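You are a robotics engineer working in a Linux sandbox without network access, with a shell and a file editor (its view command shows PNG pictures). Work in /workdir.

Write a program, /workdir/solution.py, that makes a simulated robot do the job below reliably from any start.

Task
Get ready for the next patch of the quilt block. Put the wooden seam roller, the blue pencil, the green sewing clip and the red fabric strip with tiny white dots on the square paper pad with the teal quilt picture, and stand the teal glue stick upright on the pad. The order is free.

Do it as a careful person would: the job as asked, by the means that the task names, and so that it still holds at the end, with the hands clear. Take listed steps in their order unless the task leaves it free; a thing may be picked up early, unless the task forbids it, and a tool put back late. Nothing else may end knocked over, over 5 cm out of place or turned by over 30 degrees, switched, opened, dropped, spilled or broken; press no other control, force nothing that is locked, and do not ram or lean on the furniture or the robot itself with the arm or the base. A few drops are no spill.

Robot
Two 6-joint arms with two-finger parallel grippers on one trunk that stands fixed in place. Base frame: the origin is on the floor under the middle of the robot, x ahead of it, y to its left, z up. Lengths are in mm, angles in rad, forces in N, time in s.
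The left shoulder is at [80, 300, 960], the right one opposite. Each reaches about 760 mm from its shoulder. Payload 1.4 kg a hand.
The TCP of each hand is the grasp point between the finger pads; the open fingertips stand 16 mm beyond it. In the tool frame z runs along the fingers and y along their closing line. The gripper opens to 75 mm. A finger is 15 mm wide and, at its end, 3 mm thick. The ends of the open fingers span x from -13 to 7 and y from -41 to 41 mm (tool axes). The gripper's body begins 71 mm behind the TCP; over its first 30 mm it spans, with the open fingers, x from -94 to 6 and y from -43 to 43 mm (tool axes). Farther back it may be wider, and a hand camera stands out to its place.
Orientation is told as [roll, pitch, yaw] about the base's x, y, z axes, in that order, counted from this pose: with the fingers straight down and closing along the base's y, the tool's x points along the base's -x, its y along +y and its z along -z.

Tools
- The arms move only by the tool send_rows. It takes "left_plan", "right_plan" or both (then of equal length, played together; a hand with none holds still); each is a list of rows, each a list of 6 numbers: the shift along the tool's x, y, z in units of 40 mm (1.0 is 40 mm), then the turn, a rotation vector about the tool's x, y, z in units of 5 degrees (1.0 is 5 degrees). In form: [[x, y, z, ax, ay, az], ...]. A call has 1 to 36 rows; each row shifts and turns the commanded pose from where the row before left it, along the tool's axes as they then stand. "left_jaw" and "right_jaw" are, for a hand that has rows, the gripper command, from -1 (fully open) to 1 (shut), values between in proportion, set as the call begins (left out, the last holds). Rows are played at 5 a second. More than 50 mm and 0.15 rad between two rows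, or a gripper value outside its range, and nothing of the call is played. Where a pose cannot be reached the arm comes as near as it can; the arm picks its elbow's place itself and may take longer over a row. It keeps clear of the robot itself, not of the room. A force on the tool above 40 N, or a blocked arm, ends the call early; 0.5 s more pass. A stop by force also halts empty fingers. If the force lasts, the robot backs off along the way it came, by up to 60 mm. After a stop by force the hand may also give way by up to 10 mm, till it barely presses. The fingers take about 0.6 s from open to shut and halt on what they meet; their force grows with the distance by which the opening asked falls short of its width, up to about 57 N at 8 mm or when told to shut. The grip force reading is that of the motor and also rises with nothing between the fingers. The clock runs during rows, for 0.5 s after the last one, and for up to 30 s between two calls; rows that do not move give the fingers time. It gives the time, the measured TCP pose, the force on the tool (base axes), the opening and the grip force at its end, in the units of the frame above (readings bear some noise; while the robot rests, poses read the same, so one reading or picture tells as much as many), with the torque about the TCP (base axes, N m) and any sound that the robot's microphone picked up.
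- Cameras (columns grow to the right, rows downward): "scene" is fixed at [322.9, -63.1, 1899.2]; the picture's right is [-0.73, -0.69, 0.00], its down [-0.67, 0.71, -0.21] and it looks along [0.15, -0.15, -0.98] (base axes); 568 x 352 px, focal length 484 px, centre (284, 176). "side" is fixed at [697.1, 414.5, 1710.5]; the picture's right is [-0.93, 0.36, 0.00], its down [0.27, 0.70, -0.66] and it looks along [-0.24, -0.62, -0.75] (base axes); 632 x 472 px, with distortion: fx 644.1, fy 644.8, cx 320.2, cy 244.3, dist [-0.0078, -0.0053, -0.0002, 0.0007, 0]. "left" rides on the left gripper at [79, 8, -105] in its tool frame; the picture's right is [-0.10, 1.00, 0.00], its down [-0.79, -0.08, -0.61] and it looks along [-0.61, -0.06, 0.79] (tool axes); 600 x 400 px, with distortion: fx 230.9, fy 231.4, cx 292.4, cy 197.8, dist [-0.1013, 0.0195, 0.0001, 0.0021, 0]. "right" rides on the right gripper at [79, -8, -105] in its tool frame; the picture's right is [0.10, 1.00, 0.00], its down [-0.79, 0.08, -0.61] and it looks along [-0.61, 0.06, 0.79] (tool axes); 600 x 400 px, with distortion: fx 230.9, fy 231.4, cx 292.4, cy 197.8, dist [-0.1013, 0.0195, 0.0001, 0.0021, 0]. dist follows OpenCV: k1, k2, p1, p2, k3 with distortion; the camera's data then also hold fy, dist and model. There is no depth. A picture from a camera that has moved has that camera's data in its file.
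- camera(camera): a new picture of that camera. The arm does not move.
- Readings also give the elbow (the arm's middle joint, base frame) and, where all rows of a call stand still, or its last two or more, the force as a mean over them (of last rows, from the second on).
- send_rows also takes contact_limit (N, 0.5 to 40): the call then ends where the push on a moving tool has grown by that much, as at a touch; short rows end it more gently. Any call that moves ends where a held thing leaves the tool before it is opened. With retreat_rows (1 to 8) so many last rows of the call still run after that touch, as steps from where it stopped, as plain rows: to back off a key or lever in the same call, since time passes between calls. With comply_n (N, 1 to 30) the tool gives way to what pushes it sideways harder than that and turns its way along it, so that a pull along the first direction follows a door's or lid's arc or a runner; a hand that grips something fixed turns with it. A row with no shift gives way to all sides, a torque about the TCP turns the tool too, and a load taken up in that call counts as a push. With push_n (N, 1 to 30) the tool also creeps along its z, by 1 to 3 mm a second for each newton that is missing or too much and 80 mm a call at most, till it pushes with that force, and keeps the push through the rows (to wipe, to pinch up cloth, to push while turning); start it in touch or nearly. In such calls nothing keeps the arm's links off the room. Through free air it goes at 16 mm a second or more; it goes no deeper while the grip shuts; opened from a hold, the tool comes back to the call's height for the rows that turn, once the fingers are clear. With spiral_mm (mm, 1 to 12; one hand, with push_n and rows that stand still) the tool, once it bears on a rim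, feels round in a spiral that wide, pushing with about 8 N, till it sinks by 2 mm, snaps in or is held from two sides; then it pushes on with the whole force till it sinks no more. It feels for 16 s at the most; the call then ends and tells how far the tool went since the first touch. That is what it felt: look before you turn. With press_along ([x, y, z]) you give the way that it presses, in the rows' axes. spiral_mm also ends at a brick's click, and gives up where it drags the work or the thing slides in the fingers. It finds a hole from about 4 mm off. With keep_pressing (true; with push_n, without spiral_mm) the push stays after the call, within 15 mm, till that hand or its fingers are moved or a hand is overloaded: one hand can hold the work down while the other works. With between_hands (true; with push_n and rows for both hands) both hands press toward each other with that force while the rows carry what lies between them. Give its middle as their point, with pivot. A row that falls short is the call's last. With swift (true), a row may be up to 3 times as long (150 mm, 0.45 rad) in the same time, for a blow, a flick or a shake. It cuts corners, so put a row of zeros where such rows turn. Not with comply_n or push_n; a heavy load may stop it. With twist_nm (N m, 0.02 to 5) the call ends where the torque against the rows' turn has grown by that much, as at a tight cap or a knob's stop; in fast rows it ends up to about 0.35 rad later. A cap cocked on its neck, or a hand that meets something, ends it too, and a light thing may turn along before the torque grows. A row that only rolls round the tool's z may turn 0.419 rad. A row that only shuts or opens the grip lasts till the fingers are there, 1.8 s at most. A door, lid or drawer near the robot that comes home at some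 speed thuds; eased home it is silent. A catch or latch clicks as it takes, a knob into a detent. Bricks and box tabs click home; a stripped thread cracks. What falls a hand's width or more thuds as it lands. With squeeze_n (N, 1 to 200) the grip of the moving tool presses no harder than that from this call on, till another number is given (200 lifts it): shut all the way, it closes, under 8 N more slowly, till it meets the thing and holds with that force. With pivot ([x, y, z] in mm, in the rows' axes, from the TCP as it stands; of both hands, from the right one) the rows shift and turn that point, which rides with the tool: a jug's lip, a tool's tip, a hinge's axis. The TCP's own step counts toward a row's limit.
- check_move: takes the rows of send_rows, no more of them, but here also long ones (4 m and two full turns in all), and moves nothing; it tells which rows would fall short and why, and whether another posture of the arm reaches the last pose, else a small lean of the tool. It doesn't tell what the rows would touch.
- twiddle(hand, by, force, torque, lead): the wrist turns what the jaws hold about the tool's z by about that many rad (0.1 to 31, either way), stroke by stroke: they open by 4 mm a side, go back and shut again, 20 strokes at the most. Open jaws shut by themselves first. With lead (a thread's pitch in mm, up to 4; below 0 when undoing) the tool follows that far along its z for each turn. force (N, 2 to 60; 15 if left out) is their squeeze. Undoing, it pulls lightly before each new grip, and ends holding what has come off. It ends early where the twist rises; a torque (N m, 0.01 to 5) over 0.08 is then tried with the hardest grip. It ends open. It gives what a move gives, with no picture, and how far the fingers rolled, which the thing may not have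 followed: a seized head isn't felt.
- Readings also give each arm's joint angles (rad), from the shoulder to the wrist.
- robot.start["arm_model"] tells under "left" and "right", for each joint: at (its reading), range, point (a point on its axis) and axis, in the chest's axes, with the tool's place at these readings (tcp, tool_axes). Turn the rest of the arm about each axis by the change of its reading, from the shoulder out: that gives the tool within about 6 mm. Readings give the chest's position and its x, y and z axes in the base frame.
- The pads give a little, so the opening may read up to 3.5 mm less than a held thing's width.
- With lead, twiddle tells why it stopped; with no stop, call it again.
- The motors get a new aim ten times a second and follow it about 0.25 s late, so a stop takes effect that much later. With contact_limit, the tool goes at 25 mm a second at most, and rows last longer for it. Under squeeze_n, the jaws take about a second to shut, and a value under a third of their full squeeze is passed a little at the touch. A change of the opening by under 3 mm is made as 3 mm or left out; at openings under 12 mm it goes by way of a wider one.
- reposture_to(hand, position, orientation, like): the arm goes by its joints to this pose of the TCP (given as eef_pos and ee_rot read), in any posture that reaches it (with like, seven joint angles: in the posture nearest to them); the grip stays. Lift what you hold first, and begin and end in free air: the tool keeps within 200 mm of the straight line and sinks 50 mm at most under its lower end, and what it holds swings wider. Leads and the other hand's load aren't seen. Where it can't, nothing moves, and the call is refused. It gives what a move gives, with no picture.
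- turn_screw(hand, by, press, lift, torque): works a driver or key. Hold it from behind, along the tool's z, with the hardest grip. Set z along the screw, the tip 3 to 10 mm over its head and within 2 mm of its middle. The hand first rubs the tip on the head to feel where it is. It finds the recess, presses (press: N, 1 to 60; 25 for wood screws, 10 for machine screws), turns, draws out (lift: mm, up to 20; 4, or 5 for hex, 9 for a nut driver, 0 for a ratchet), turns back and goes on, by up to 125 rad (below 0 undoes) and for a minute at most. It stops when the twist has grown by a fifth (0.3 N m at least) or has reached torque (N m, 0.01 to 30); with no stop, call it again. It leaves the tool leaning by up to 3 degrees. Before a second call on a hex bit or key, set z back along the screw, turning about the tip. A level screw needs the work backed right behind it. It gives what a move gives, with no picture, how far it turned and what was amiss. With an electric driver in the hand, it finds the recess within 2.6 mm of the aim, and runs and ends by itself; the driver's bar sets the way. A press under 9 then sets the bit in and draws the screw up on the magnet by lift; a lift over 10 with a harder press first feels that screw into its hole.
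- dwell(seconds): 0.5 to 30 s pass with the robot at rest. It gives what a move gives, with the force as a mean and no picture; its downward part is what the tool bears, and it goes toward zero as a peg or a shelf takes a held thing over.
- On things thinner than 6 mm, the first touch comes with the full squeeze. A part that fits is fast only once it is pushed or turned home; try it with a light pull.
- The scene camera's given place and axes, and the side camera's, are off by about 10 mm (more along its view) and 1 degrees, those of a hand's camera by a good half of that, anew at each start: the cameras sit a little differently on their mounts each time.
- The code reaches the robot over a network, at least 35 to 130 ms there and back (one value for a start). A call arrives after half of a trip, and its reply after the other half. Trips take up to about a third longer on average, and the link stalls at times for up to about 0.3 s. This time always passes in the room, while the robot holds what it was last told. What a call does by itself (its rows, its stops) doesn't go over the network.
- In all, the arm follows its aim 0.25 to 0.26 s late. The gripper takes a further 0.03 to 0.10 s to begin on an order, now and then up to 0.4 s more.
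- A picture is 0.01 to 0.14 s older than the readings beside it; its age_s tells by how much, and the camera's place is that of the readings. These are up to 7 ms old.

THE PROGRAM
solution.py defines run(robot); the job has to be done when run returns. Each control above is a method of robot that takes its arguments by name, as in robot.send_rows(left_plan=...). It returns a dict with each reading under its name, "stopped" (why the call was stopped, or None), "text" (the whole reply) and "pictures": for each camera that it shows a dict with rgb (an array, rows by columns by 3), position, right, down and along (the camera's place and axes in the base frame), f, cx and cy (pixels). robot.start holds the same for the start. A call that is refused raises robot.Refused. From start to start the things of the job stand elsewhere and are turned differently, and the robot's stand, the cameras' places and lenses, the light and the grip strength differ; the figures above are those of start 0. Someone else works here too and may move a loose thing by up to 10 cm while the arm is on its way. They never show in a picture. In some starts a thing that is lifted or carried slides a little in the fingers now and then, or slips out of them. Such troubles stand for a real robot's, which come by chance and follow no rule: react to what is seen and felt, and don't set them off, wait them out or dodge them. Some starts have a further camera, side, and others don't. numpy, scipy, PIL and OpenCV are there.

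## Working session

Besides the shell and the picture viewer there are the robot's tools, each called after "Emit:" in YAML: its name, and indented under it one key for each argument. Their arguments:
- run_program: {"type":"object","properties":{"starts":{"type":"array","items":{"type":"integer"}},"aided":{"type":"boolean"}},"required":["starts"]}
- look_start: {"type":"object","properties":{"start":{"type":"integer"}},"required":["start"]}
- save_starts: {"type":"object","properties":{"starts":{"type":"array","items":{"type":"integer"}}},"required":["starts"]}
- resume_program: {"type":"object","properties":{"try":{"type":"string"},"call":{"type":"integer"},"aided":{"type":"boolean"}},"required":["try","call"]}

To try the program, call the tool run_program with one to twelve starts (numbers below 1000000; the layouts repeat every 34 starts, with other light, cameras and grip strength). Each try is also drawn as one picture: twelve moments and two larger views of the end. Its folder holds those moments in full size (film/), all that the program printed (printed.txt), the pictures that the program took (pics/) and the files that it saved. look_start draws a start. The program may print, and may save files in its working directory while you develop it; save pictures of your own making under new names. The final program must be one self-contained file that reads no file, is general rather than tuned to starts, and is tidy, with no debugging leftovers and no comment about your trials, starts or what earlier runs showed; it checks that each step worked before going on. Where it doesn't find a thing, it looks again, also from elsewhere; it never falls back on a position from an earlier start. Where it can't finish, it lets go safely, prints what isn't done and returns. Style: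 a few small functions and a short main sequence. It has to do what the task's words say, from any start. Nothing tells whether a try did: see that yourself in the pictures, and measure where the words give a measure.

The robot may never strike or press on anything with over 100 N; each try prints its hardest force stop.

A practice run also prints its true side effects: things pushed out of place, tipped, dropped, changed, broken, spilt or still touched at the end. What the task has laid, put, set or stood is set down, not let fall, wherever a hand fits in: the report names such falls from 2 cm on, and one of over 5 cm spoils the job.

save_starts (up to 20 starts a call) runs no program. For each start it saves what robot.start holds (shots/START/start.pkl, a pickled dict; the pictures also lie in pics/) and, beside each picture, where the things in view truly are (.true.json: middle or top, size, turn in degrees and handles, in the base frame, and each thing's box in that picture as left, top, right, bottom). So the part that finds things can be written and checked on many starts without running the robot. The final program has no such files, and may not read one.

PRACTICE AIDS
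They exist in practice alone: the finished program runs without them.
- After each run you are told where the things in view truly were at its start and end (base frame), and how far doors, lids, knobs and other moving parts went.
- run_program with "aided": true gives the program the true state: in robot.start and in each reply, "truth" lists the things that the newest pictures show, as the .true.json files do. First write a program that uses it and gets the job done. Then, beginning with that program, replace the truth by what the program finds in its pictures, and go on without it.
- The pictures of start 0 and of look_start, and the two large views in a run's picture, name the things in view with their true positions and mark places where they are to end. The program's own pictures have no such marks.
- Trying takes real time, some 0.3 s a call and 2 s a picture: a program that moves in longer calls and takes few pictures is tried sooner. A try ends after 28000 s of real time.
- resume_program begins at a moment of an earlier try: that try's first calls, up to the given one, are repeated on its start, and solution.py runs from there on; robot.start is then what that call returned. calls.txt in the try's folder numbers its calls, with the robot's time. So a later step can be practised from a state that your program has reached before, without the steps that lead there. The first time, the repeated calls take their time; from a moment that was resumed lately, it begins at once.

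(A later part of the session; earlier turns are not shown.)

View /workdir/runs/010_start4/film.png

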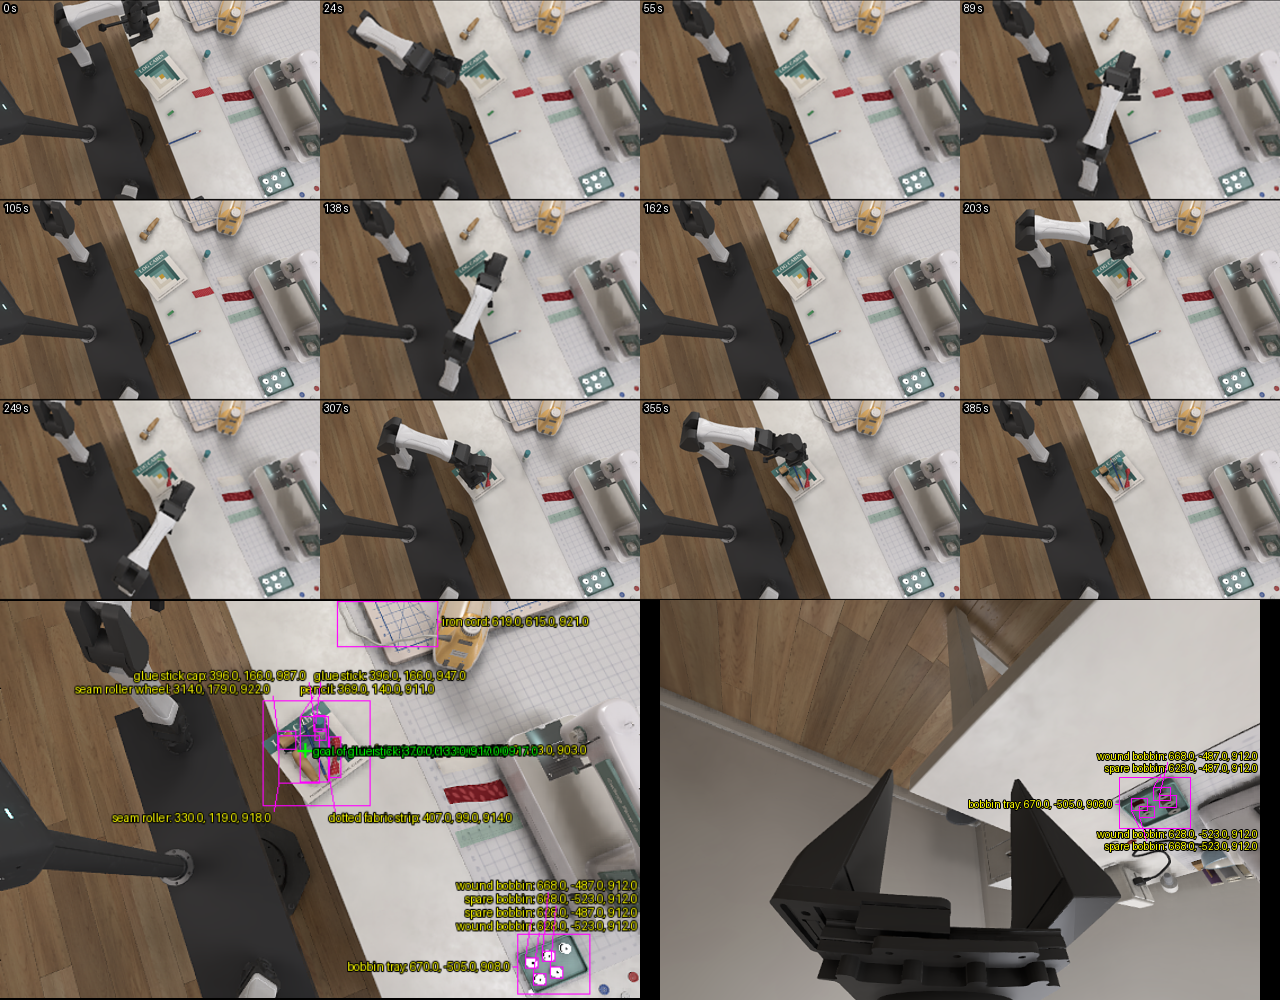

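```bash
cd /workdir/dev && ls && cat build.sh && cat p_head.py p_view.py p_pad.py
```

```text
base0.py
build.sh
cal.pkl
cal2.pkl
cal3.pkl
cal4.pkl
cam0.py
dbg.py
e1.py
e2.py
e3.py
e4.py
e5.py
ed.py
h0.png
kin0.py
lib.py
m0.png
m12.png
m18.png
m6.png
mont.py
p_arm.py
p_arm0.py
p_head.py
p_kin.py
p_main.py
p_pad.py
p_plan.py
p_things.py
p_view.py
padfit0.py
s0.png
scene.pkl
t.py
t10.py
t11.py
t12.py
t13.py
t14.py
t15.py
t16.py
t17.py
t18.py
t2.py
t3.py
t4.py
t5.py
t6.py
t7.py
t8.py
t9.py
tcal.py
tplan.py
v.py
v2.py
z.png
cd /workdir/dev; cat p_head.py p_view.py p_pad.py p_kin.py p_things.py p_arm.py p_plan.py p_main.py "$@" > ../solution.py; python3 -m py_compile ../solution.py; wc -l ../solution.py
"""Put the seam roller, pencil, sewing clip, dotted strip and glue stick on the paper pad.

The pad's printed cover is the yardstick: it fixes the table frame for the scene camera, and each
arm measures its own joint errors and camera mount against it. Lengths are mm, angles rad.
"""
from dataclasses import dataclass, replace
from itertools import product
from operator import itemgetter

import cv2
import numpy as np
from scipy.optimize import least_squares
from scipy.spatial.transform import Rotation

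TABLE, MAT_TOP, PAD_TOP = 900.0, 902.0, 906.7
PAD_HALF = np.array([92.0, 95.0])
UP = np.array([0.0, 0.0, 1.0])
rad = np.radians


# ---------------------------------------------------------------- geometry

def turn(axis, angle):
    """Rotation matrices about the x, y or z axis (0, 1, 2)."""
    angle = np.asarray(angle, float)
    i, j = (axis + 1) % 3, (axis + 2) % 3
    out = np.zeros(angle.shape + (3, 3))
    out[..., axis, axis] = 1
    out[..., i, i] = out[..., j, j] = np.cos(angle)
    out[..., j, i] = np.sin(angle)
    out[..., i, j] = -np.sin(angle)
    return out


def spin(vector):
    return Rotation.from_rotvec(vector).as_matrix()


def rotvec(matrix):
    return Rotation.from_matrix(matrix).as_rotvec()


def wrap(angle, period=2 * np.pi):
    return (angle + period / 2) % period - period / 2


def unit(angle):
    return np.stack([np.cos(angle), np.sin(angle)], -1)


def at_height(xy, z):
    xy = np.asarray(xy, float)
    return np.concatenate([xy, np.broadcast_to(z, xy.shape[:-1])[..., None]], -1)


def grid(low, high, step):
    """Points of a rectangle as an image-shaped array: x along its columns, y along its rows."""
    return np.stack(np.meshgrid(np.arange(low[0], high[0], step), np.arange(low[1], high[1], step)), -1)


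# ---------------------------------------------------------------- pictures

@dataclass
class View:
    """A picture with its lens, and the place and axes (columns) of its camera."""
    rgb: np.ndarray
    lens: np.ndarray
    dist: np.ndarray
    place: np.ndarray
    axes: np.ndarray

    @staticmethod
    def of(picture):
        f = picture["f"]
        lens = np.array([[f, 0, picture["cx"]], [0, picture.get("fy", f), picture["cy"]], [0, 0, 1.0]])
        axes = spin(rotvec(np.array([picture["right"], picture["down"], picture["along"]], float).T))
        return View(np.asarray(picture["rgb"], np.float32), lens, np.array(picture.get("dist", [0] * 5), float),
                    np.array(picture["position"], float), axes)

    def nudged(self, change):
        return replace(self, place=self.place + change[:3], axes=spin(change[3:]) @ self.axes)

    def pixels(self, points):
        local = (points - self.place) @ self.axes
        x, y = (local[..., i] / np.maximum(local[..., 2], 1e-3) for i in (0, 1))
        k1, k2, p1, p2, k3 = self.dist
        r2 = np.minimum(x * x + y * y, 9)
        gain = 1 + r2 * (k1 + r2 * (k2 + r2 * k3))
        bent = np.stack([x * gain + 2 * p1 * x * y + p2 * (r2 + 2 * x * x),
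                         y * gain + 2 * p2 * x * y + p1 * (r2 + 2 * y * y)], -1)
        return np.clip(bent * self.lens.diagonal()[:2] + self.lens[:2, 2], -1e4, 1e4)

    def colours(self, points):
        """Colours at an image-shaped array of points; black outside the picture."""
        return cv2.remap(self.rgb, self.pixels(points).astype(np.float32), None, cv2.INTER_LINEAR)


# ---------------------------------------------------------------- the pad

LOGS = (10.6, 28.1, 45.9, 63.1)     # half widths of the quilt block's nested squares
BLOCK_Y, BANNER_Y = -8.2, 57.9      # the block's middle and the banner's lower edge on the cover


@dataclass
class Pad:
    middle: np.ndarray
    yaw: float

    def outward(self, xy):
        """Cover coordinates to table coordinates."""
        return self.middle + xy @ turn(2, self.yaw)[:2, :2].T

    def inward(self, xy):
        return (xy - self.middle) @ turn(2, self.yaw)[:2, :2]

    def margin(self, xy):
        """How far points lie inside the pad's outline."""
        return (PAD_HALF - abs(self.inward(xy))).min(-1)

    def nudged(self, change):
        return Pad(self.middle + change[:2], self.yaw + change[2])


def cover_tealness(xy):
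    """How teal the cover's print is at points of the cover."""
    x, y = xy[..., 0], xy[..., 1] - BLOCK_Y
    ring = np.maximum(abs(x), abs(y))
    teal = (ring < LOGS[3]) & (np.searchsorted(LOGS, np.maximum(x, y)) == np.searchsorted(LOGS, ring))
    banner = (xy[..., 1] > BANNER_Y) & (abs(xy) < PAD_HALF).all(-1)
    return np.where(ring < LOGS[0], -1.5, teal + 0.85 * banner).astype(np.float32)


def cover_edges():
    """Points on the borders of the teal print, and their normals toward the lighter side."""
    (a, b, c, d), (w, h), low = LOGS, PAD_HALF - [0, BLOCK_Y], BANNER_Y - BLOCK_Y
    outlines = ([(-w, low), (w, low), (w, h), (-w, h), (-w, low)],
                [(-d, c), (-c, c), (-c, b), (-b, b), (-b, a), (a, a), (a, -b), (b, -b), (b, -c), (c, -c),
                 (c, -d), (d, -d), (d, d), (-d, d), (-d, c)])
    points, normals = [], []
    for outline in map(np.array, outlines):
        for start, end in zip(outline, outline[1:]):
            length = np.linalg.norm(end - start)
            along = (end - start) / length
            for s in np.linspace(3, length - 3, int(length / 5)):
                points.append(start + s * along + [0, BLOCK_Y])
                normals.append([along[1], -along[0]])
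    return np.array(points), np.array(normals)


EDGE_POINTS, EDGE_NORMALS = cover_edges()


def tealness(view, xy):
    """How teal a picture is at points of the pad's plane, and where it is light enough to tell."""
    rgb = view.colours(at_height(xy, PAD_TOP))
    teal, lit = (rgb[..., 2] - rgb[..., 0]) / (rgb.sum(-1) + 90), rgb.max(-1) > 55
    return np.clip(teal - np.median(teal[lit] if lit.any() else 0), -0.15, 0.1) * lit, lit


def match_cover(view, low, high, yaws, step=4.0):
    """The best match of the cover's print within a rectangle of the table: (score, pad)."""
    spots = grid(np.array(low) - 112, np.array(high) + 112, step)
    teal = np.maximum(tealness(view, spots)[0], -0.1)
    teal += 0.004 * (np.indices(teal.shape).sum(0) % 2)     # keeps blank areas from matching
    window, best = grid((-112, -112), (112, 112), step), (-1.0, None)
    for yaw in yaws:
        scores = cv2.matchTemplate(teal.astype(np.float32), cover_tealness(Pad(np.zeros(2), yaw).inward(window)),
                                   cv2.TM_CCOEFF_NORMED)
        _, score, _, (column, row) = cv2.minMaxLoc(scores)
        if score > best[0]:
            best = score, Pad(spots[row, column] + 112, yaw)
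    return best


def align_cover(view, pad):
    """Moves the camera till the teal of its picture lies on that of the print, blurred at first: (match, view)."""
    spots = grid((-99, -102), (100, 103), 3.0)
    slack, x = np.repeat([60, rad(10)], 3), np.zeros(6)

    def standard(image, weight, blur):
        image = cv2.GaussianBlur(image * weight, (0, 0), blur) / (cv2.GaussianBlur(weight, (0, 0), blur) + 0.01)
        image = (image - np.average(image, weights=weight + 1e-6)) * weight
        return image.ravel() / (np.linalg.norm(image) + 1e-9)

    for blur in np.repeat([4, 2, 1], 5):
        shown = [tealness(view.nudged(y * slack), pad.outward(spots)) for y in (x, *(x + 0.01 * np.eye(6)))]
        weight = np.all([lit for _, lit in shown], 0).astype(np.float32)
        now, *moved = (standard(teal, weight, blur) for teal, _ in shown)
        model, slope = standard(cover_tealness(spots), weight, blur), (moved - now) / 0.01
        x += np.linalg.solve(slope @ slope.T + 0.002 * np.eye(6), slope @ (model - now) - 0.002 * x)
    return now @ model, view.nudged(x * slack)


def edge_misfit(view, pad, reach):
    """Finds the print's edges within reach (px) of where they should be; gives their misfit for any view and pad."""
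    def pixels(v, p, points):
        return v.pixels(at_height(p.outward(points), PAD_TOP))

    middle = pixels(view, pad, EDGE_POINTS)
    along = pixels(view, pad, EDGE_POINTS + EDGE_NORMALS[:, ::-1] * [1, -1]) - middle
    across = along[:, ::-1] * [1, -1] / (np.linalg.norm(along, axis=1)[:, None] + 1e-9)
    across *= np.sign((across * (pixels(view, pad, EDGE_POINTS + EDGE_NORMALS) - middle)).sum(1))[:, None]
    lines = middle[:, None] + across[:, None] * np.arange(-reach - 1, reach + 1.01, 0.125)[:, None]
    rgb = cv2.remap(cv2.GaussianBlur(view.rgb, (0, 0), 0.7), lines.astype(np.float32), None, cv2.INTER_CUBIC)
    warmth = rgb @ np.float32([1, 0, -0.5])
    rise = cv2.GaussianBlur(warmth[:, 16:] - warmth[:, :-16], (9, 1), 0)
    peak = rise.argmax(1)
    good = (rise.max(1) > 6) & (peak > 0) & (peak < rise.shape[1] - 1) & (rgb.max(-1).min(1) > 45)
    found = lines[good, peak[good] + 8]
    return lambda v, p=pad: ((pixels(v, p, EDGE_POINTS[good]) - found) * across[good]).sum(1)


def fit_cover(view, pad, camera_slack, pad_slack):
    """Moves camera and pad, each within its slack, till the print fits: (view, pad, share of edges that fit)."""
    slack = np.r_[np.repeat(camera_slack, 3), np.repeat(pad_slack, (2, 1))]
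    x = np.zeros(9)

    def moved(y):
        return view.nudged((y * slack)[:6]), pad.nudged((y * slack)[6:])

    for reach in (3, 2, 1.5):
        misfit = edge_misfit(*moved(x), reach)
        x = least_squares(lambda y: np.r_[np.arcsinh(misfit(*moved(y)) * 4 / reach), 0.7 * y], x, max_nfev=20).x
    return *moved(x), (abs(misfit(*moved(x))) < 0.7).sum() / len(EDGE_POINTS)
```

```bash
cd /workdir/dev && cat p_kin.py p_things.py
```

```text
# ---------------------------------------------------------------- arm kinematics

SHOULDER_OUT, UPPER_ARM, FOREARM, WRIST, ELBOW_ZERO = 20.0, 264.0, 252.2, 74.0, 0.240
WRIST_TO_TCP = np.array([44.0, 0.0, 166.3])
JOINT_LOW = np.array([-2.0, -0.45, 0.50, -1.45, -1.2, -1.95])
JOINT_HIGH = np.array([2.0, 1.9, 2.70, 1.48, 1.2, 1.95])
FINGERS_DOWN = np.diag([-1.0, 1.0, -1.0])
FINGERTIPS = np.array([[7.0, -39.3, 16.0], [7.0, 39.3, 16.0]])      # the corners that the hand camera sees


def tool_axes(heading, tilt=0.0, lean=0.0):
    """Fingers down, then swung sideways by lean and toward the heading by tilt; the camera trails."""
    return turn(2, heading) @ turn(1, np.negative(tilt)) @ turn(0, lean) @ FINGERS_DOWN


def forward(base, joints):
    swing, shoulder, elbow, wrist, side, roll = np.moveaxis(joints, -1, 0)
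    forearm, pitch = shoulder + elbow - ELBOW_ZERO, np.pi - shoulder - elbow - wrist
    out = SHOULDER_OUT + UPPER_ARM * np.sin(shoulder) + FOREARM * np.sin(forearm) + WRIST * np.sin(pitch)
    up = UPPER_ARM * np.cos(shoulder) + FOREARM * np.cos(forearm) - WRIST * np.cos(pitch)
    axes = turn(2, swing) @ turn(1, -pitch) @ turn(0, side) @ turn(2, roll) @ FINGERS_DOWN
    return base + at_height(unit(swing) * out[..., None], up) + axes @ WRIST_TO_TCP, axes


def inverse(base, place, axes):
    """Joint angles for poses; a pose beyond reach gives a straight elbow, which is out of range."""
    wrist = place - axes @ WRIST_TO_TCP - base
    swing = np.arctan2(wrist[..., 1], wrist[..., 0])
    local = turn(2, -swing) @ axes @ FINGERS_DOWN
    pitch = np.arctan2(-local[..., 0, 2], local[..., 2, 2])
    out = np.hypot(wrist[..., 0], wrist[..., 1]) - SHOULDER_OUT - WRIST * np.sin(pitch)
    up = wrist[..., 2] + WRIST * np.cos(pitch)
    bend = np.arccos(np.clip((out ** 2 + up ** 2 - UPPER_ARM ** 2 - FOREARM ** 2) / (2 * UPPER_ARM * FOREARM), -1, 1))
    shoulder = np.arctan2(out, up) - np.arctan2(FOREARM * np.sin(bend), UPPER_ARM + FOREARM * np.cos(bend))
    return np.stack([swing, shoulder, bend + ELBOW_ZERO, np.pi - pitch - shoulder - bend - ELBOW_ZERO,
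                     -np.arcsin(np.clip(local[..., 1, 2], -1, 1)), np.arctan2(local[..., 1, 0], local[..., 1, 1])], -1)


def joint_room(joints):
    """Distance to the nearest joint limit; below 0 the pose is out of reach."""
    return np.minimum(joints - JOINT_LOW, JOINT_HIGH - joints).min(-1)


# ---------------------------------------------------------------- the things

def rod(*stations):
    """Corner points of a round body along x, from (x, radius) pairs."""
    ring = unit(np.arange(12) * np.pi / 6)
    return np.array([[x, *(radius * spoke)] for x, radius in stations for spoke in ring])


def box(*spans):
    return np.array(list(product(*spans)), float)


def beads(start, end, radius):
    """Overlapping balls (x, y, z, radius) along a line."""
    count = int(np.ceil(np.linalg.norm(np.subtract(end, start)) / max(radius, 12))) + 1
    return np.c_[np.linspace(start, end, count), np.full(count, radius)]


def carried(balls, place, axes):
    """Balls given in a frame of their own, at one or many poses of that frame."""
    middles = place[..., None, :] + balls[:, :3] @ np.swapaxes(axes, -1, -2)
    return at_height(middles, balls[:, 3])


def gap(balls, others):
    """How far sets of balls keep beside or above other balls."""
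    if not len(others):
        return np.full(balls.shape[:-2], np.inf)
    x, y, z, radius = (balls[..., i, None].astype(np.float32) for i in range(4))
    others = others.astype(np.float32)
    apart = np.maximum(np.hypot(x - others[:, 0], y - others[:, 1]), z - others[:, 2])
    return (apart - radius - others[:, 3]).min((-1, -2))


@dataclass(eq=False)
class Kind:
    """A thing's looks and build. Its x runs along it, and its origin is where it is gripped."""
    name: str
    hue: float          # degrees, of its coloured parts
    hue_span: float
    saturation: float   # the least that counts in full
    parts: list         # corner points of its coloured parts
    balls: np.ndarray   # fill its whole body
    rest: float         # height of its origin when it lies
    width: tuple        # least and greatest reading of the opening when it is held
    opening: float      # of the fingers as they come down on it


STRIP = Kind("fabric strip", -3, 16, 0.30, [box((-46, 46), (-17, 17), (0, 1))],
             np.r_[beads((-40, -10, 0), (40, -10, 0), 9), beads((-40, 10, 0), (40, 10, 0), 9)], 0.5, (0.5, 9), 50)
CLIP = Kind("sewing clip", 135, 24, 0.16, [np.r_[box([-17], (-5, 5), (8, 10)), box((5, 16), (-5, 5), (-1, 2))]],
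            beads((-11, 0, 0), (11, 0, 0), 7), 4, (5, 20), 32)
PENCIL = Kind("pencil", -137, 24, 0.09, [rod((-69, 3.8), (69, 3.8))],
              beads((-82, 0, 0), (82, 0, 0), 4), 4, (3, 11), 28)
ROLLER = Kind("seam roller", 32, 11, 0.22,
              [rod((-72, 8), (-5, 13), (18, 9)), rod((-19, 15), (19, 15))[:, [1, 0, 2]] + [53, 0, 2]],
              np.r_[beads((-61, 0, 0), (25, 0, 0), 13), beads((53, -11, 2), (53, 11, 2), 15)], 12.5, (17, 31), 50)
GLUE = Kind("glue stick", 186, 22, 0.26, [rod((13, 12.5), (47, 12.5))],
            beads((-38, 0, 0), (36, 0, 0), 13), 12.5, (18, 29), 65)
KINDS = STRIP, CLIP, PENCIL, ROLLER, GLUE       # flat things first, so that little is carried over a high one
GLUE_FOOT = 50.0                                # from the glue stick's origin to its foot


@dataclass
class Thing:
    """A thing at rest; with arrays for xy, yaw and ground it stands for many poses."""
    kind: Kind
    xy: np.ndarray
    yaw: float
    upright: bool = False
    ground: float = TABLE

    @property
    def place(self):
        return at_height(self.xy, self.ground + (GLUE_FOOT if self.upright else self.kind.rest))

    @property
    def axes(self):
        return turn(2, self.yaw) @ turn(1, -np.pi / 2 * self.upright)

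    def points(self, own):
        return self.place[..., None, :] + own @ np.swapaxes(self.axes, -1, -2)

    def balls(self):
        return carried(self.kind.balls, self.place, self.axes)

    def margin(self, pad):
        """How far all of it lies inside the pad's outline."""
        balls = self.balls()
        return (pad.margin(balls[..., :2]) - balls[..., 3]).min(-1)

    def on(self, pad):
        return replace(self, ground=np.where(pad.margin(self.xy) > 0, PAD_TOP, MAT_TOP if self.upright else TABLE))

    def __getitem__(self, index):
        return replace(self, xy=self.xy[index], yaw=self.yaw[index])


# ---------------------------------------------------------------- finding things

WORK_LOW, WORK_HIGH = np.array([230.0, -650.0]), np.array([740.0, 680.0])
SEEN, CLEARLY_SEEN = 0.45, 0.65     # contrasts between a thing's outline and its surroundings


def ramp(value, low, high):
    return np.clip((value - low) / (high - low), 0, 1)


def print_mask(view, pad):
    """Where in a picture the pad's teal print is, with a little to spare."""
    spots = grid(-PAD_HALF - 4, PAD_HALF + 4, 1.0)
    teal = cv2.dilate(cover_tealness(spots), np.ones((7, 7), np.uint8)) > 0
    pixels = np.round(view.pixels(at_height(pad.outward(spots[teal]), PAD_TOP))).astype(int)
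    mask = np.zeros(view.rgb.shape[:2], np.uint8)
    column, row = pixels[((pixels >= 0) & (pixels < mask.shape[::-1])).all(1)].T
    mask[row, column] = 1
    return cv2.dilate(mask, np.ones((3, 3), np.uint8)) > 0


def evidence(view, kind, pad):
    """The view with two channels: how far a pixel has the thing's colour, and whether it can tell at all."""
    rgb = view.rgb.reshape(-1, 3)[::7]
    plain = rgb[rgb.min(1) > 0.65 * rgb.max(1)]
    white = np.median(plain[plain.sum(1) >= np.percentile(plain.sum(1), 60)], 0)
    r, g, b = cv2.split(cv2.GaussianBlur(view.rgb, (0, 0), 0.6) / white)
    value, chroma = np.maximum(np.maximum(r, g), b), (r - (g + b) / 2) + 0.866j * (g - b)
    saturation = abs(chroma) / (value + 0.1)
    off_hue = abs(wrap(np.degrees(np.angle(chroma)) - kind.hue, 360)) / kind.hue_span
    grey = ramp(off_hue, 1.2, 0.7) * ramp(saturation / kind.saturation, 0.4, 1)
    telling = ((value > 0.33) | (saturation > 0.12)) * (1 - grey * print_mask(view, pad) if kind is GLUE else 1)
    return replace(view, rgb=np.dstack([grey * telling, telling]).astype(np.float32))


def stencil(outlines, shape, rim):
    """Two sets of weights: for the mean inside some outlines, and for the mean in a rim around them."""
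    inner = np.zeros(shape, np.uint8)
    for outline in outlines:
        cv2.fillConvexPoly(inner, cv2.convexHull(np.round(outline * 16).astype(np.int32)), 1, cv2.LINE_8, 4)
    outer = cv2.dilate(inner, np.ones((2 * rim + 1,) * 2, np.uint8)) - inner
    return np.float32([inner / max(inner.sum(), 1), outer / max(outer.sum(), 1)])


def contrast(seen, thing):
    """How well a thing's outline in this pose matches the evidence, up to 1."""
    depth = (thing.place - seen.place) @ seen.axes[:, 2]
    outlines = [seen.pixels(thing.points(part)) for part in thing.kind.parts]
    low, high = np.vstack(outlines).min(0), np.vstack(outlines).max(0)
    if depth < 50 or (high - low).max() > 500:
        return 0.0
    pixel = max(depth / seen.lens[0, 0], 0.5)
    zoom = pixel / 0.7                          # the window has about 0.7 mm to a pixel
    low, size = low - 12 / zoom, ((high - low) * zoom + 24).astype(int)
    window = cv2.warpAffine(seen.rgb, np.c_[np.eye(2), -low] * zoom, tuple(size))
    weights = stencil([(outline - low) * zoom for outline in outlines], window.shape[:2], 10)
    (inside, inside_told), (around, around_told) = np.tensordot(weights, window, 2)
    return float(inside / max(inside_told, 0.45) - around / max(around_told, 0.1))


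def refine(seen, thing, pad):
    """Shifts and turns a thing till its outline matches best: (contrast, thing)."""
    best = contrast(seen, thing), thing
    reach = max(abs(thing.kind.parts[0][:, 0]))
    for step in (8, 4, 2, 1):
        for _ in range(8):
            start = best[1]
            for angle in rad([0, 180, 90, 270]):
                tried = replace(best[1], xy=best[1].xy + step * unit(best[1].yaw + angle)).on(pad)
                best = max(best, (contrast(seen, tried), tried), key=itemgetter(0))
            for angle in () if thing.upright else (step / reach, -step / reach, np.pi):
                tried = replace(best[1], yaw=best[1].yaw + angle)
                best = max(best, (contrast(seen, tried), tried), key=itemgetter(0))
            if best[1] is start:
                break
    return best


def guesses(seen, kind, upright, pad, step=3.0):
    """The likeliest few poses of a thing anywhere on the table, from the evidence seen from above."""
    spots, yaws = grid(WORK_LOW, WORK_HIGH, step), [0.0] if upright else rad(np.arange(0, 360, 10))
    model = Thing(kind, np.zeros(2), 0.0, upright)
    top = seen.colours(at_height(spots, model.points(kind.parts[0])[:, 2].mean()))
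    top = top[..., 0] + 0.4 * (1 - top[..., 1])
    scores = np.array([cv2.filter2D(top, -1, np.subtract(*stencil(
        [replace(model, yaw=yaw).points(part)[:, :2] / step + 30 for part in kind.parts], (61, 61), 3))) for yaw in yaws])
    best = scores.max(0)
    for _ in range(4):
        peak = np.unravel_index(best.argmax(), best.shape)
        if best[peak] > 0.15:
            yield Thing(kind, spots[peak], yaws[scores[:, peak[0], peak[1]].argmax()], upright).on(pad)
        best[np.linalg.norm(spots - spots[peak], axis=-1) < 40] = 0


def bright_red(view, thing):
    """Tells the dotted strip from the darker, leafy one by its red against the plain table around it."""
    inner, around = (view.colours(thing.points(at_height(grid(-half, half, 1.5), 0))).reshape(-1, 3)
                     for half in (np.array([40, 14]), np.array([60, 40])))
    red = inner[inner[:, 0] > 1.4 * inner[:, 1], 0]
    plain = around[(around.min(1) > 0.65 * around.max(1)) & (around.max(1) > 70), 0]
    return min(len(red), len(plain)) > 50 and np.median(red) > 0.73 * np.median(plain)


def find(view, kind, last, pad):
    """A thing in a picture, near its last pose or else anywhere; None if it does not show."""
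    seen, found = evidence(view, kind, pad), []
    if last:
        score, thing = refine(seen, last, pad)
        if score > SEEN and np.linalg.norm(thing.xy - last.xy) < 25:
            return thing
    for upright in {False, kind is GLUE}:
        found += [refine(seen, guess, pad) for guess in guesses(seen, kind, upright, pad)]
    found = [(score + 0.1 * thing.upright, thing) for score, thing in found
             if (score > SEEN and bright_red(view, thing) if kind is STRIP else score > CLEARLY_SEEN)]
    return max(found, key=itemgetter(0))[1] if found else None
```

```bash
cd /workdir/dev && cat p_arm.py p_plan.py
```

```text
# ---------------------------------------------------------------- moving an arm

TRAVEL = 1045.0                                 # height of the TCP that clears the glue stick
PARKED = np.array([1.0, 0.1, 1.45, 1.25, 0, 0])
WIDE = 75.0


def glide(base, start, end, step):
    """Poses from start to end that swing about the shoulder and ease in and out, at most step apart."""
    ends = []
    for place, axes in start, end:
        offset = place[:2] - base[:2]
        bearing = np.arctan2(offset[1], offset[0])
        angles = Rotation.from_matrix(turn(2, -bearing) @ axes @ FINGERS_DOWN).as_euler("ZYX")
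        ends.append(np.r_[bearing, np.linalg.norm(offset), place[2], angles])
    change = ends[1] - ends[0]
    length = max(np.linalg.norm(change[:3] * [max(ends[0][1], ends[1][1]), 1, 1]),
                 300 * np.linalg.norm([change[0] + change[3], change[4], change[5]]))
    share = (1 - np.cos(np.linspace(0, np.pi, int(length / step * np.pi / 2) + 2)[1:])) / 2
    bearing, out, z, heading, pitch, lean = (ends[0] + share[:, None] * change).T
    return at_height(base[:2] + unit(bearing) * out[:, None], z), tool_axes(bearing + heading, -pitch, lean)


def raised(pose, height):
    return pose[0] + height * UP, pose[1]


class Arm:
    """One arm. Its poses are in the table frame: the readings, put right by the errors measured."""

    def __init__(self, robot, side):
        self.robot, self.side = robot, side
        points = robot.start["arm_model"][side]["point"]
        self.read_base = np.array(robot.start["chest position"]) + [*points[0][:2], points[1][2]]
        self.errors = np.zeros(15)              # of the joints, the shoulder's place and the camera's mount
        self.read(robot.start)
        self.aim = self.reading
        camera = View.of(robot.start["pictures"][side])
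        place, axes = forward(self.read_base, self.reading)
        self.camera = replace(camera, place=(camera.place - place) @ axes, axes=axes.T @ camera.axes)

    def read(self, reply):
        axes = Rotation.from_euler("xyz", reply[self.side + "_ee_rot"]).as_matrix() @ FINGERS_DOWN
        self.reading = inverse(self.read_base, np.array(reply[self.side + "_eef_pos"], float), axes)
        self.opening = reply[self.side + "_grip_width"]

    @property
    def base(self):
        return self.read_base + self.errors[6:9]

    @property
    def pose(self):
        return self.pose_at(self.reading)

    def pose_at(self, joints):
        return forward(self.base, joints + self.errors[:6])

    def joints_for(self, pose):
        return inverse(self.base, *pose) - self.errors[:6]

    def view(self, rgb, joints, errors):
        place, axes = forward(self.read_base + errors[6:9], joints + errors[:6])
        camera = self.camera.nudged(errors[9:])
        return replace(camera, rgb=rgb, place=place + axes @ camera.place, axes=axes @ camera.axes)

    def look(self):
        return self.view(photo(self.robot, self.side).rgb, self.reading, self.errors)

    def rows_for(self, path):
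        """The rows for a path of joint angles, with long steps halved."""
        joints = np.array([self.aim, *path])
        while True:
            places, axes = forward(self.read_base, joints)
            shifts = np.einsum("ni,nij->nj", np.diff(places, axis=0), axes[:-1])
            turns = rotvec(np.swapaxes(axes[:-1], 1, 2) @ axes[1:])
            long = np.flatnonzero((np.linalg.norm(shifts, axis=1) > 48) | (np.linalg.norm(turns, axis=1) > 0.14))
            if not len(long):
                return np.c_[shifts / 40, np.degrees(turns) / 5]
            joints = np.insert(joints, long + 1, (joints[long] + joints[long + 1]) / 2, 0)

    def play(self, path, opening=None):
        """Follows a path of joint angles; False if the robot stopped on the way."""
        rows = self.rows_for(path)
        jaw = {} if opening is None else {self.side + "_jaw": 1 - 2 * opening / WIDE}
        for part in np.array_split(rows, (len(rows) + 35) // 36):
            try:
                reply = self.robot.send_rows(**{self.side + "_plan": part.tolist()}, **jaw)
                self.read(reply)
            except self.robot.Refused:
                reply = None
            if not reply or reply["stopped"] or "out of reach" in reply["text"]:
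                self.aim = self.reading
                return False
        self.aim = path[-1]
        return True

    def nearest_joints(self, places, axes):
        """Joint angles for poses. Where the arm would run out of reach, the fingers point farther outward."""
        offsets = places - self.base
        bearing = turn(2, np.arctan2(offsets[:, 1], offsets[:, 0]))[:, None]
        swings = bearing @ turn(1, -rad(np.arange(50))) @ np.swapaxes(bearing, -1, -2)
        joints = self.joints_for((places[:, None], swings @ axes[:, None]))
        beyond = np.maximum(JOINT_LOW[2] - joints[..., 2], joints[..., 3] - JOINT_HIGH[3]).clip(0)
        joints = joints[np.arange(len(joints)), beyond.argmin(1)]
        excess = joints[:, 2] - np.clip(joints[:, 2], JOINT_LOW[2], JOINT_HIGH[2])
        return np.clip(joints + excess[:, None] * [0, 0.5, -1, 0.5, 0, 0], JOINT_LOW, JOINT_HIGH)

    def move(self, pose, step=30, opening=None):
        """Goes to a pose, or as near to it as the joints allow."""
        path = self.nearest_joints(*glide(self.base, self.pose_at(self.aim), pose, step))
        return self.play([*path, path[-1]], opening)

    def hop(self, pose, opening=None):
        """Goes to a pose; by way of travel height unless it is close by."""
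        if np.linalg.norm((pose[0] - self.pose[0])[:2]) > 20:
            self.rise()
            if not self.move((np.r_[pose[0][:2], TRAVEL], pose[1]), opening=opening):
                return False
        return pose[0][2] > TRAVEL - 5 or self.move(pose, step=20, opening=opening)

    def shift(self, offset, twist=(0, 0, 0), step=10):
        place, axes = self.pose_at(self.aim)
        return self.move((place + offset, spin(twist) @ axes), step=step)

    def settle(self, pose):
        """Takes out what the soft joints leave between the tool and a pose."""
        for _ in range(3):
            miss, twist = pose[0] - self.pose[0], rotvec(pose[1] @ self.pose[1].T)
            off = max(np.linalg.norm(miss) / 1.5, np.linalg.norm(twist) / rad(1))
            if not 1 < off < 25 or not self.shift(miss, twist):
                break

    def lag(self):
        return self.pose[0][2] - self.pose_at(self.aim)[0][2]

    def touch_down(self, pose, press):
        """Lowers the tool to a pose, and on till it lags by press more than in free air: a light touch."""
        self.move(raised(pose, 22), step=10)
        free = self.lag()
        self.settle(raised(pose, 8))
        free, depth = max(free, self.lag()), self.pose[0][2] - pose[0][2] + press
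        for _ in range(4):
            if depth < 1.5 or not self.shift(-depth * UP, step=5):
                break
            depth = press + free - self.lag()

    def grip(self, opening):
        self.play([self.aim] * 6, opening)

    def rise(self):
        place, axes = self.pose_at(self.aim)
        if place[2] < TRAVEL - 20:
            self.move((np.r_[place[:2], TRAVEL - 10], axes), step=20)

    def park(self):
        """Swings the open hand aside, out of the scene camera's way."""
        parked = PARKED * [np.sign(self.base[1]), 1, 1, 1, 1, 1]
        for _ in range(3):
            if abs(self.reading - parked).max() < 0.08:
                break
            self.rise()
            self.move(self.pose_at(parked), step=40, opening=WIDE)
            if abs(self.reading - parked).max() >= 0.08:
                self.aim = self.reading


def photo(robot, camera):
    return View.of(robot.camera(camera=camera)["pictures"][camera])


def lookouts(arm, target, count):
    """Unlike poses, high over the table, from which the hand camera sees a spot short of the fingers."""
    bearing = np.arctan2(*(target - arm.base[:2])[::-1])
    heading, tilt, lean, short, aside = (values.ravel() for values in np.meshgrid(
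        bearing + rad(np.arange(-75, 76, 25)), rad([0, 10, 20, 30]), rad([-12, 0, 12]),
        np.arange(-40, 330, 30.0), [-60.0, 0, 60]))
    axes = tool_axes(heading, tilt, lean)
    place = at_height(target - unit(bearing) * short[:, None] + unit(bearing + np.pi / 2) * aside[:, None], TRAVEL)
    joints = arm.joints_for((place, axes))
    pixel = arm.camera.pixels(np.einsum("ni,nij->nj", [*target, TABLE] - place, axes))
    joints = joints[(joint_room(joints) > 0) & (place[:, 0] < 560) & (abs(pixel - [295, 115]) < [150, 45]).all(1)]
    chosen = []
    while len(chosen) < min(count, len(joints)):
        apart = np.linalg.norm((joints[:, None] - (chosen or [joints.mean(0)])) * [1, 1, 1, 1, 1.5, 0.7], axis=2).min(1)
        chosen.append(joints[apart.argmax() if chosen else apart.argmin()])
    return [arm.pose_at(joints) for joints in chosen]


# ---------------------------------------------------------------- measuring an arm's errors

ERROR_SIZES = np.r_[rad([1.5, 2.5, 2.5, 3, 2, 2]), 25, 25, 4, 8, 8, 8, rad([0.7] * 3)]
STRAY_SIZES = np.repeat([1.0, rad(0.2)], 3)


def find_fingertips(pictures, camera):
    """Pixels of the two open fingertips: what stays dark in all pictures is the hand."""
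    bright = cv2.GaussianBlur(np.max([rgb.max(-1) for rgb in pictures], 0), (0, 0), 0.6)
    tips = []
    for u, v in camera.pixels(FINGERTIPS).astype(int):
        patch = cv2.resize(bright[v - 50:v + 60, u - 50:u + 50], None, fx=4, fy=4, interpolation=cv2.INTER_CUBIC)
        dark = patch <= 0.4 * np.percentile(patch, 70) + 0.6 * np.percentile(patch, 3)
        _, labels, stats, _ = cv2.connectedComponentsWithStats(dark.astype(np.uint8))
        rows, columns = np.nonzero(labels == 1 + stats[1:, 4].argmax())
        tip = np.array([columns[rows < rows.min() + 4].mean(), rows.min()])
        tips.append((tip + 0.5) / 4 - 0.5 + [u - 50, v - 50])
    return np.array(tips)


def sight_pad(view, pad):
    """The view with its camera moved to about where the pad's print says that it is, or None."""
    tries = [view.nudged(np.array([0, 0, 0, a, b, 0])) for a, b in product(rad([-5, 0, 5]), repeat=2)]
    matches = [match_cover(v, pad.middle - 90, pad.middle + 90, pad.yaw + rad([-4, 0, 4])) for v in tries]
    best = 0.8, None
    for i in np.argsort([-score for score, _ in matches])[:2]:
        seen = matches[i][1]
        back = turn(2, pad.yaw - seen.yaw)
        guess = replace(view, place=back @ (view.place - [*seen.middle, 0]) + [*pad.middle, 0],
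                        axes=back @ tries[i].axes)
        best = max(best, align_cover(guess, pad), key=itemgetter(0))
    return best[1]


def fit_errors(arm, pad, sightings, tips):
    """Sets the arm's errors so that they explain where the camera sees the print and the fingertips.

    Each posture may stray a little from them. Gives the share of the print's edges that then fit.
    """
    def views(x):
        return [arm.view(seen.rgb, joints, x[:15] * ERROR_SIZES).nudged(stray * STRAY_SIZES)
                for (joints, seen), stray in zip(sightings, x[15:].reshape(-1, 6))]

    def misfit(x, pad_misfits, scale):
        off_tips = arm.camera.nudged((x[:15] * ERROR_SIZES)[9:]).pixels(FINGERTIPS) - tips
        return np.r_[x, np.arcsinh(off_tips.ravel() / 0.8) * 2,
                     np.arcsinh(np.concatenate([f(view) for f, view in zip(pad_misfits, views(x))]) / scale) * 0.7]

    marks = at_height(pad.outward(EDGE_POINTS[::12]), PAD_TOP)
    misfits = [lambda view, seen=seen: (view.pixels(marks) - seen.pixels(marks)).ravel() for _, seen in sightings]
    x = least_squares(misfit, np.zeros(15 + 6 * len(sightings)), args=(misfits, 2), max_nfev=15).x
    for reach in 4, 3, 2:
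        misfits = [edge_misfit(view, pad, reach) for view in views(x)]
        x = least_squares(misfit, x, args=(misfits, reach / 4), max_nfev=8).x
    arm.errors = x[:15] * ERROR_SIZES
    return np.median([(abs(f(view)) < 0.7).sum() for f, view in zip(misfits, views(x))]) / len(EDGE_POINTS)


def calibrate(arm, pad):
    """Looks at the bare pad from several postures to learn the arm's errors; False if they do not fit."""
    sightings = []
    for pose in lookouts(arm, pad.middle, 10):
        if len(sightings) < 6 and arm.move(pose, step=40, opening=WIDE):
            seen = sight_pad(arm.look(), pad)
            sightings += [(arm.reading, seen)] if seen else []
    if len(sightings) < 3:
        return False
    return fit_errors(arm, pad, sightings, find_fingertips([seen.rgb for _, seen in sightings], arm.camera)) > 0.45


# ---------------------------------------------------------------- planning a move

LOWEST_TIP, PAD_MIDDLE = np.array([7.0, 0.0, 16.0]), np.array([0.0, 0.0, 4.0])
BULK = np.array([[79, 0, -105, 18], [-72, -20, -92, 23], [-72, 20, -92, 23], [-15, 0, -100, 35]], float)
OUT_OF_REACH = 1000.0


def hand_balls(opening):
    """The fingers, the camera and the gripper's body, in the tool's axes."""
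    finger = np.array([[2, 1, 11, 5], [-2, 4, -6, 8], [-4, 9, -28, 12], [-5, 12, -55, 15]]) + [0, opening / 2, 0, 0]
    return np.r_[finger, finger * [1, -1, 1, 1], BULK]


@dataclass
class Hold:
    """A thing's origin and axes in the tool's axes; with arrays it stands for many ways to hold it."""
    origin: np.ndarray
    axes: np.ndarray

    def tool_pose(self, thing):
        axes = thing.axes @ np.swapaxes(self.axes, -1, -2)
        return thing.place - (axes @ self.origin[..., None])[..., 0], axes

    def __getitem__(self, index):
        return Hold(self.origin[index], self.axes[index])


@dataclass
class Move:
    arm: Arm
    thing: Thing
    skew: float         # the fingers come down turned by this much, and bring the thing into line
    hold: Hold
    goal: Thing


def holds(thing):
    """Ways to hold a thing across its length, and what each costs."""
    toppled = thing.kind is GLUE and not thing.upright
    tilts = np.arange(-35 if toppled else 0, 61 if thing.upright else 51, 5)
    side, tilt, lean = (values.ravel() for values in np.meshgrid(
        [0] if thing.upright else [0, 180], tilts, [0] if thing.kind is GLUE else [-9, 0, 9]))
    tool = tool_axes(rad(side), rad(tilt), rad(lean))
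    origin = np.broadcast_to(PAD_MIDDLE if thing.upright else LOWEST_TIP + thing.kind.rest * tool[:, 2] * [1, 0, 1],
                             (len(tool), 3))
    return Hold(origin, np.swapaxes(tool, 1, 2) @ replace(thing, yaw=0.0).axes), ((tilt - 12) / 25) ** 2 + abs(lean) / 6


def crowding(room, wanted):
    """A cost that grows as some room falls short of what is wanted."""
    return 20 * np.maximum(1 - room / wanted, 0) ** 2


def reach_costs(arm, hold, things, obstacles):
    """The cost of each hold (rows) at each pose of a thing (columns), by the room of the joints and the hand."""
    place, axes = hold[:, None].tool_pose(things)
    room = np.minimum(*(joint_room(arm.joints_for(raised((place, axes), height))) for height in (0, 40)))
    costs, within = np.full(room.shape, OUT_OF_REACH), room > 0.02
    balls = carried(hand_balls(things.kind.opening), place[within], axes[within])
    over_table = (balls[:, -len(BULK):, 2] - BULK[:, 3]).min(1) - PAD_TOP
    costs[within] = (0.1 * crowding(room[within], 0.25) + crowding(gap(balls, obstacles), 8)
                     + crowding(over_table, 8) + OUT_OF_REACH * (over_table < 0))
    return costs


def grip_cost(job, move, thing):
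    """The cost of a move's hold on its thing in another pose."""
    poses = replace(thing, xy=thing.xy[None], yaw=np.array([thing.yaw]))
    return reach_costs(move.arm, move.hold[None], poses, job.obstacles(thing)).item()


def spots_on_pad(kind, pad, random):
    """A sample of the poses in which a thing is wholly on the pad, and what each costs."""
    u, v, angle = (values.ravel() for values in np.meshgrid(*[np.arange(-81, 82, 4.5)] * 2, np.arange(0, 360, 15)))
    spots = Thing(kind, pad.outward(np.c_[u, v]), pad.yaw + rad(angle), kind is GLUE, PAD_TOP)
    spots = spots[random.permutation(np.flatnonzero(spots.margin(pad) > 5))[:500]]
    return spots, 0.4 * crowding(spots.margin(pad), 18) + crowding(pad.margin(spots.xy), 36)


def spots_on_table(thing, scene, pad, random):
    """A sample of poses beside the pad where the scene camera sees bare table."""
    spots = Thing(thing.kind, random.uniform((320, -400), (540, 400), (2500, 2)), random.uniform(-np.pi, np.pi, 2500),
                  thing.upright)
    around = spots.balls()[:, :, None, :2] + 30 * unit(np.arange(6) * np.pi / 3)
    shade = scene.colours(at_height(around.reshape(len(around), -1, 2), TABLE)).min(-1)
    bare = (shade > 0.75 * np.median(shade)).all(1) & (pad.margin(around) < 0).all((1, 2))
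    return spots[np.flatnonzero(bare)[:500]]


def moves_to(thing, goals, arms, obstacles):
    """The cost of bringing a thing straight to each goal, and a function that gives that move."""
    hold, hold_costs = holds(thing)
    skews = np.arange(-180, 180, 10) if thing.upright else np.arange(-24, 25, 8)
    skewed = replace(thing, xy=np.tile(thing.xy, (len(skews), 1)), yaw=thing.yaw + rad(skews))
    picks = np.array([reach_costs(arm, hold, skewed, obstacles) for arm in arms]) + (not thing.upright) * (skews / 9) ** 2
    arm_hold_costs = picks.min(2) + hold_costs
    usable = [np.flatnonzero(costs < min(OUT_OF_REACH, costs.min() + 8)) for costs in arm_hold_costs]
    ways = [(a, h) for a in range(len(arms)) for h in usable[a]]
    costs = np.vstack([arm_hold_costs[a, usable[a], None] + reach_costs(arm, hold[usable[a]], goals, obstacles)
                       for a, arm in enumerate(arms)] + [np.full(len(goals.xy), 2 * OUT_OF_REACH)])

    def move(index):
        a, h = ways[costs[:, index].argmin()]
        return Move(arms[a], thing, rad(skews[picks[a, h].argmin()]), hold[h], goals[index])

    return costs.min(0) + crowding(gap(goals.balls(), obstacles), 12), move


def onward_costs(thing, spots, goals, arms, obstacles):
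    """The cost of taking a thing on from each spot to the best goal."""
    hold, hold_costs = holds(thing)
    there, onward = (np.vstack([reach_costs(arm, hold, poses, obstacles) for arm in arms]) for poses in (spots, goals))
    there += np.tile(hold_costs, len(arms))[:, None]
    return (there + onward.min(1)[:, None]).min(0)


def share_out(options, random):
    """Picks one spot for each thing, all cheap and clear of each other; options are (spots, costs)."""
    balls, best = [spots.balls() for spots, _ in options], (np.inf, None)
    for _ in range(12):
        chosen, totals = {}, {}
        for i in [*random.permutation(len(options))] * 3:
            others = np.vstack([np.zeros((0, 4))] + [balls[j][k] for j, k in chosen.items() if j != i])
            costs = options[i][1] + 0.5 * crowding(gap(balls[i] * [1, 1, 0, 1], others), 20)
            chosen[i] = (costs + (i not in chosen) * random.uniform(0, 3, len(costs))).argmin()
            totals[i] = costs[chosen[i]]
        best = min(best, (sum(totals.values()), chosen), key=itemgetter(0))
    return best[1]


def plan(job, todo):
    """A move for the first thing to do that leaves room for the rest: onto the pad, or else within reach of it."""
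    options, movers = [], []
    for i, thing in enumerate(todo):
        goals, costs = spots_on_pad(thing.kind, job.pad, job.random)
        direct, move = moves_to(thing, goals, job.ready, job.obstacles(*todo[:i + 1]))
        options.append((goals, costs + direct * (direct.min() < OUT_OF_REACH)))
        movers.append((direct, move))
    (direct, move), (goals, _) = movers[0], options[0]
    index = share_out(options, job.random)[0]
    if direct[index] < OUT_OF_REACH:
        return move(index)
    thing, obstacles = todo[0], job.obstacles(todo[0])
    spots = spots_on_table(thing, job.scene, job.pad, job.random)
    costs, move = moves_to(thing, spots, job.ready, obstacles)
    costs += onward_costs(thing, spots, goals, job.ready, obstacles)
    return move(costs.argmin()) if len(costs) and costs.min() < OUT_OF_REACH else None
```

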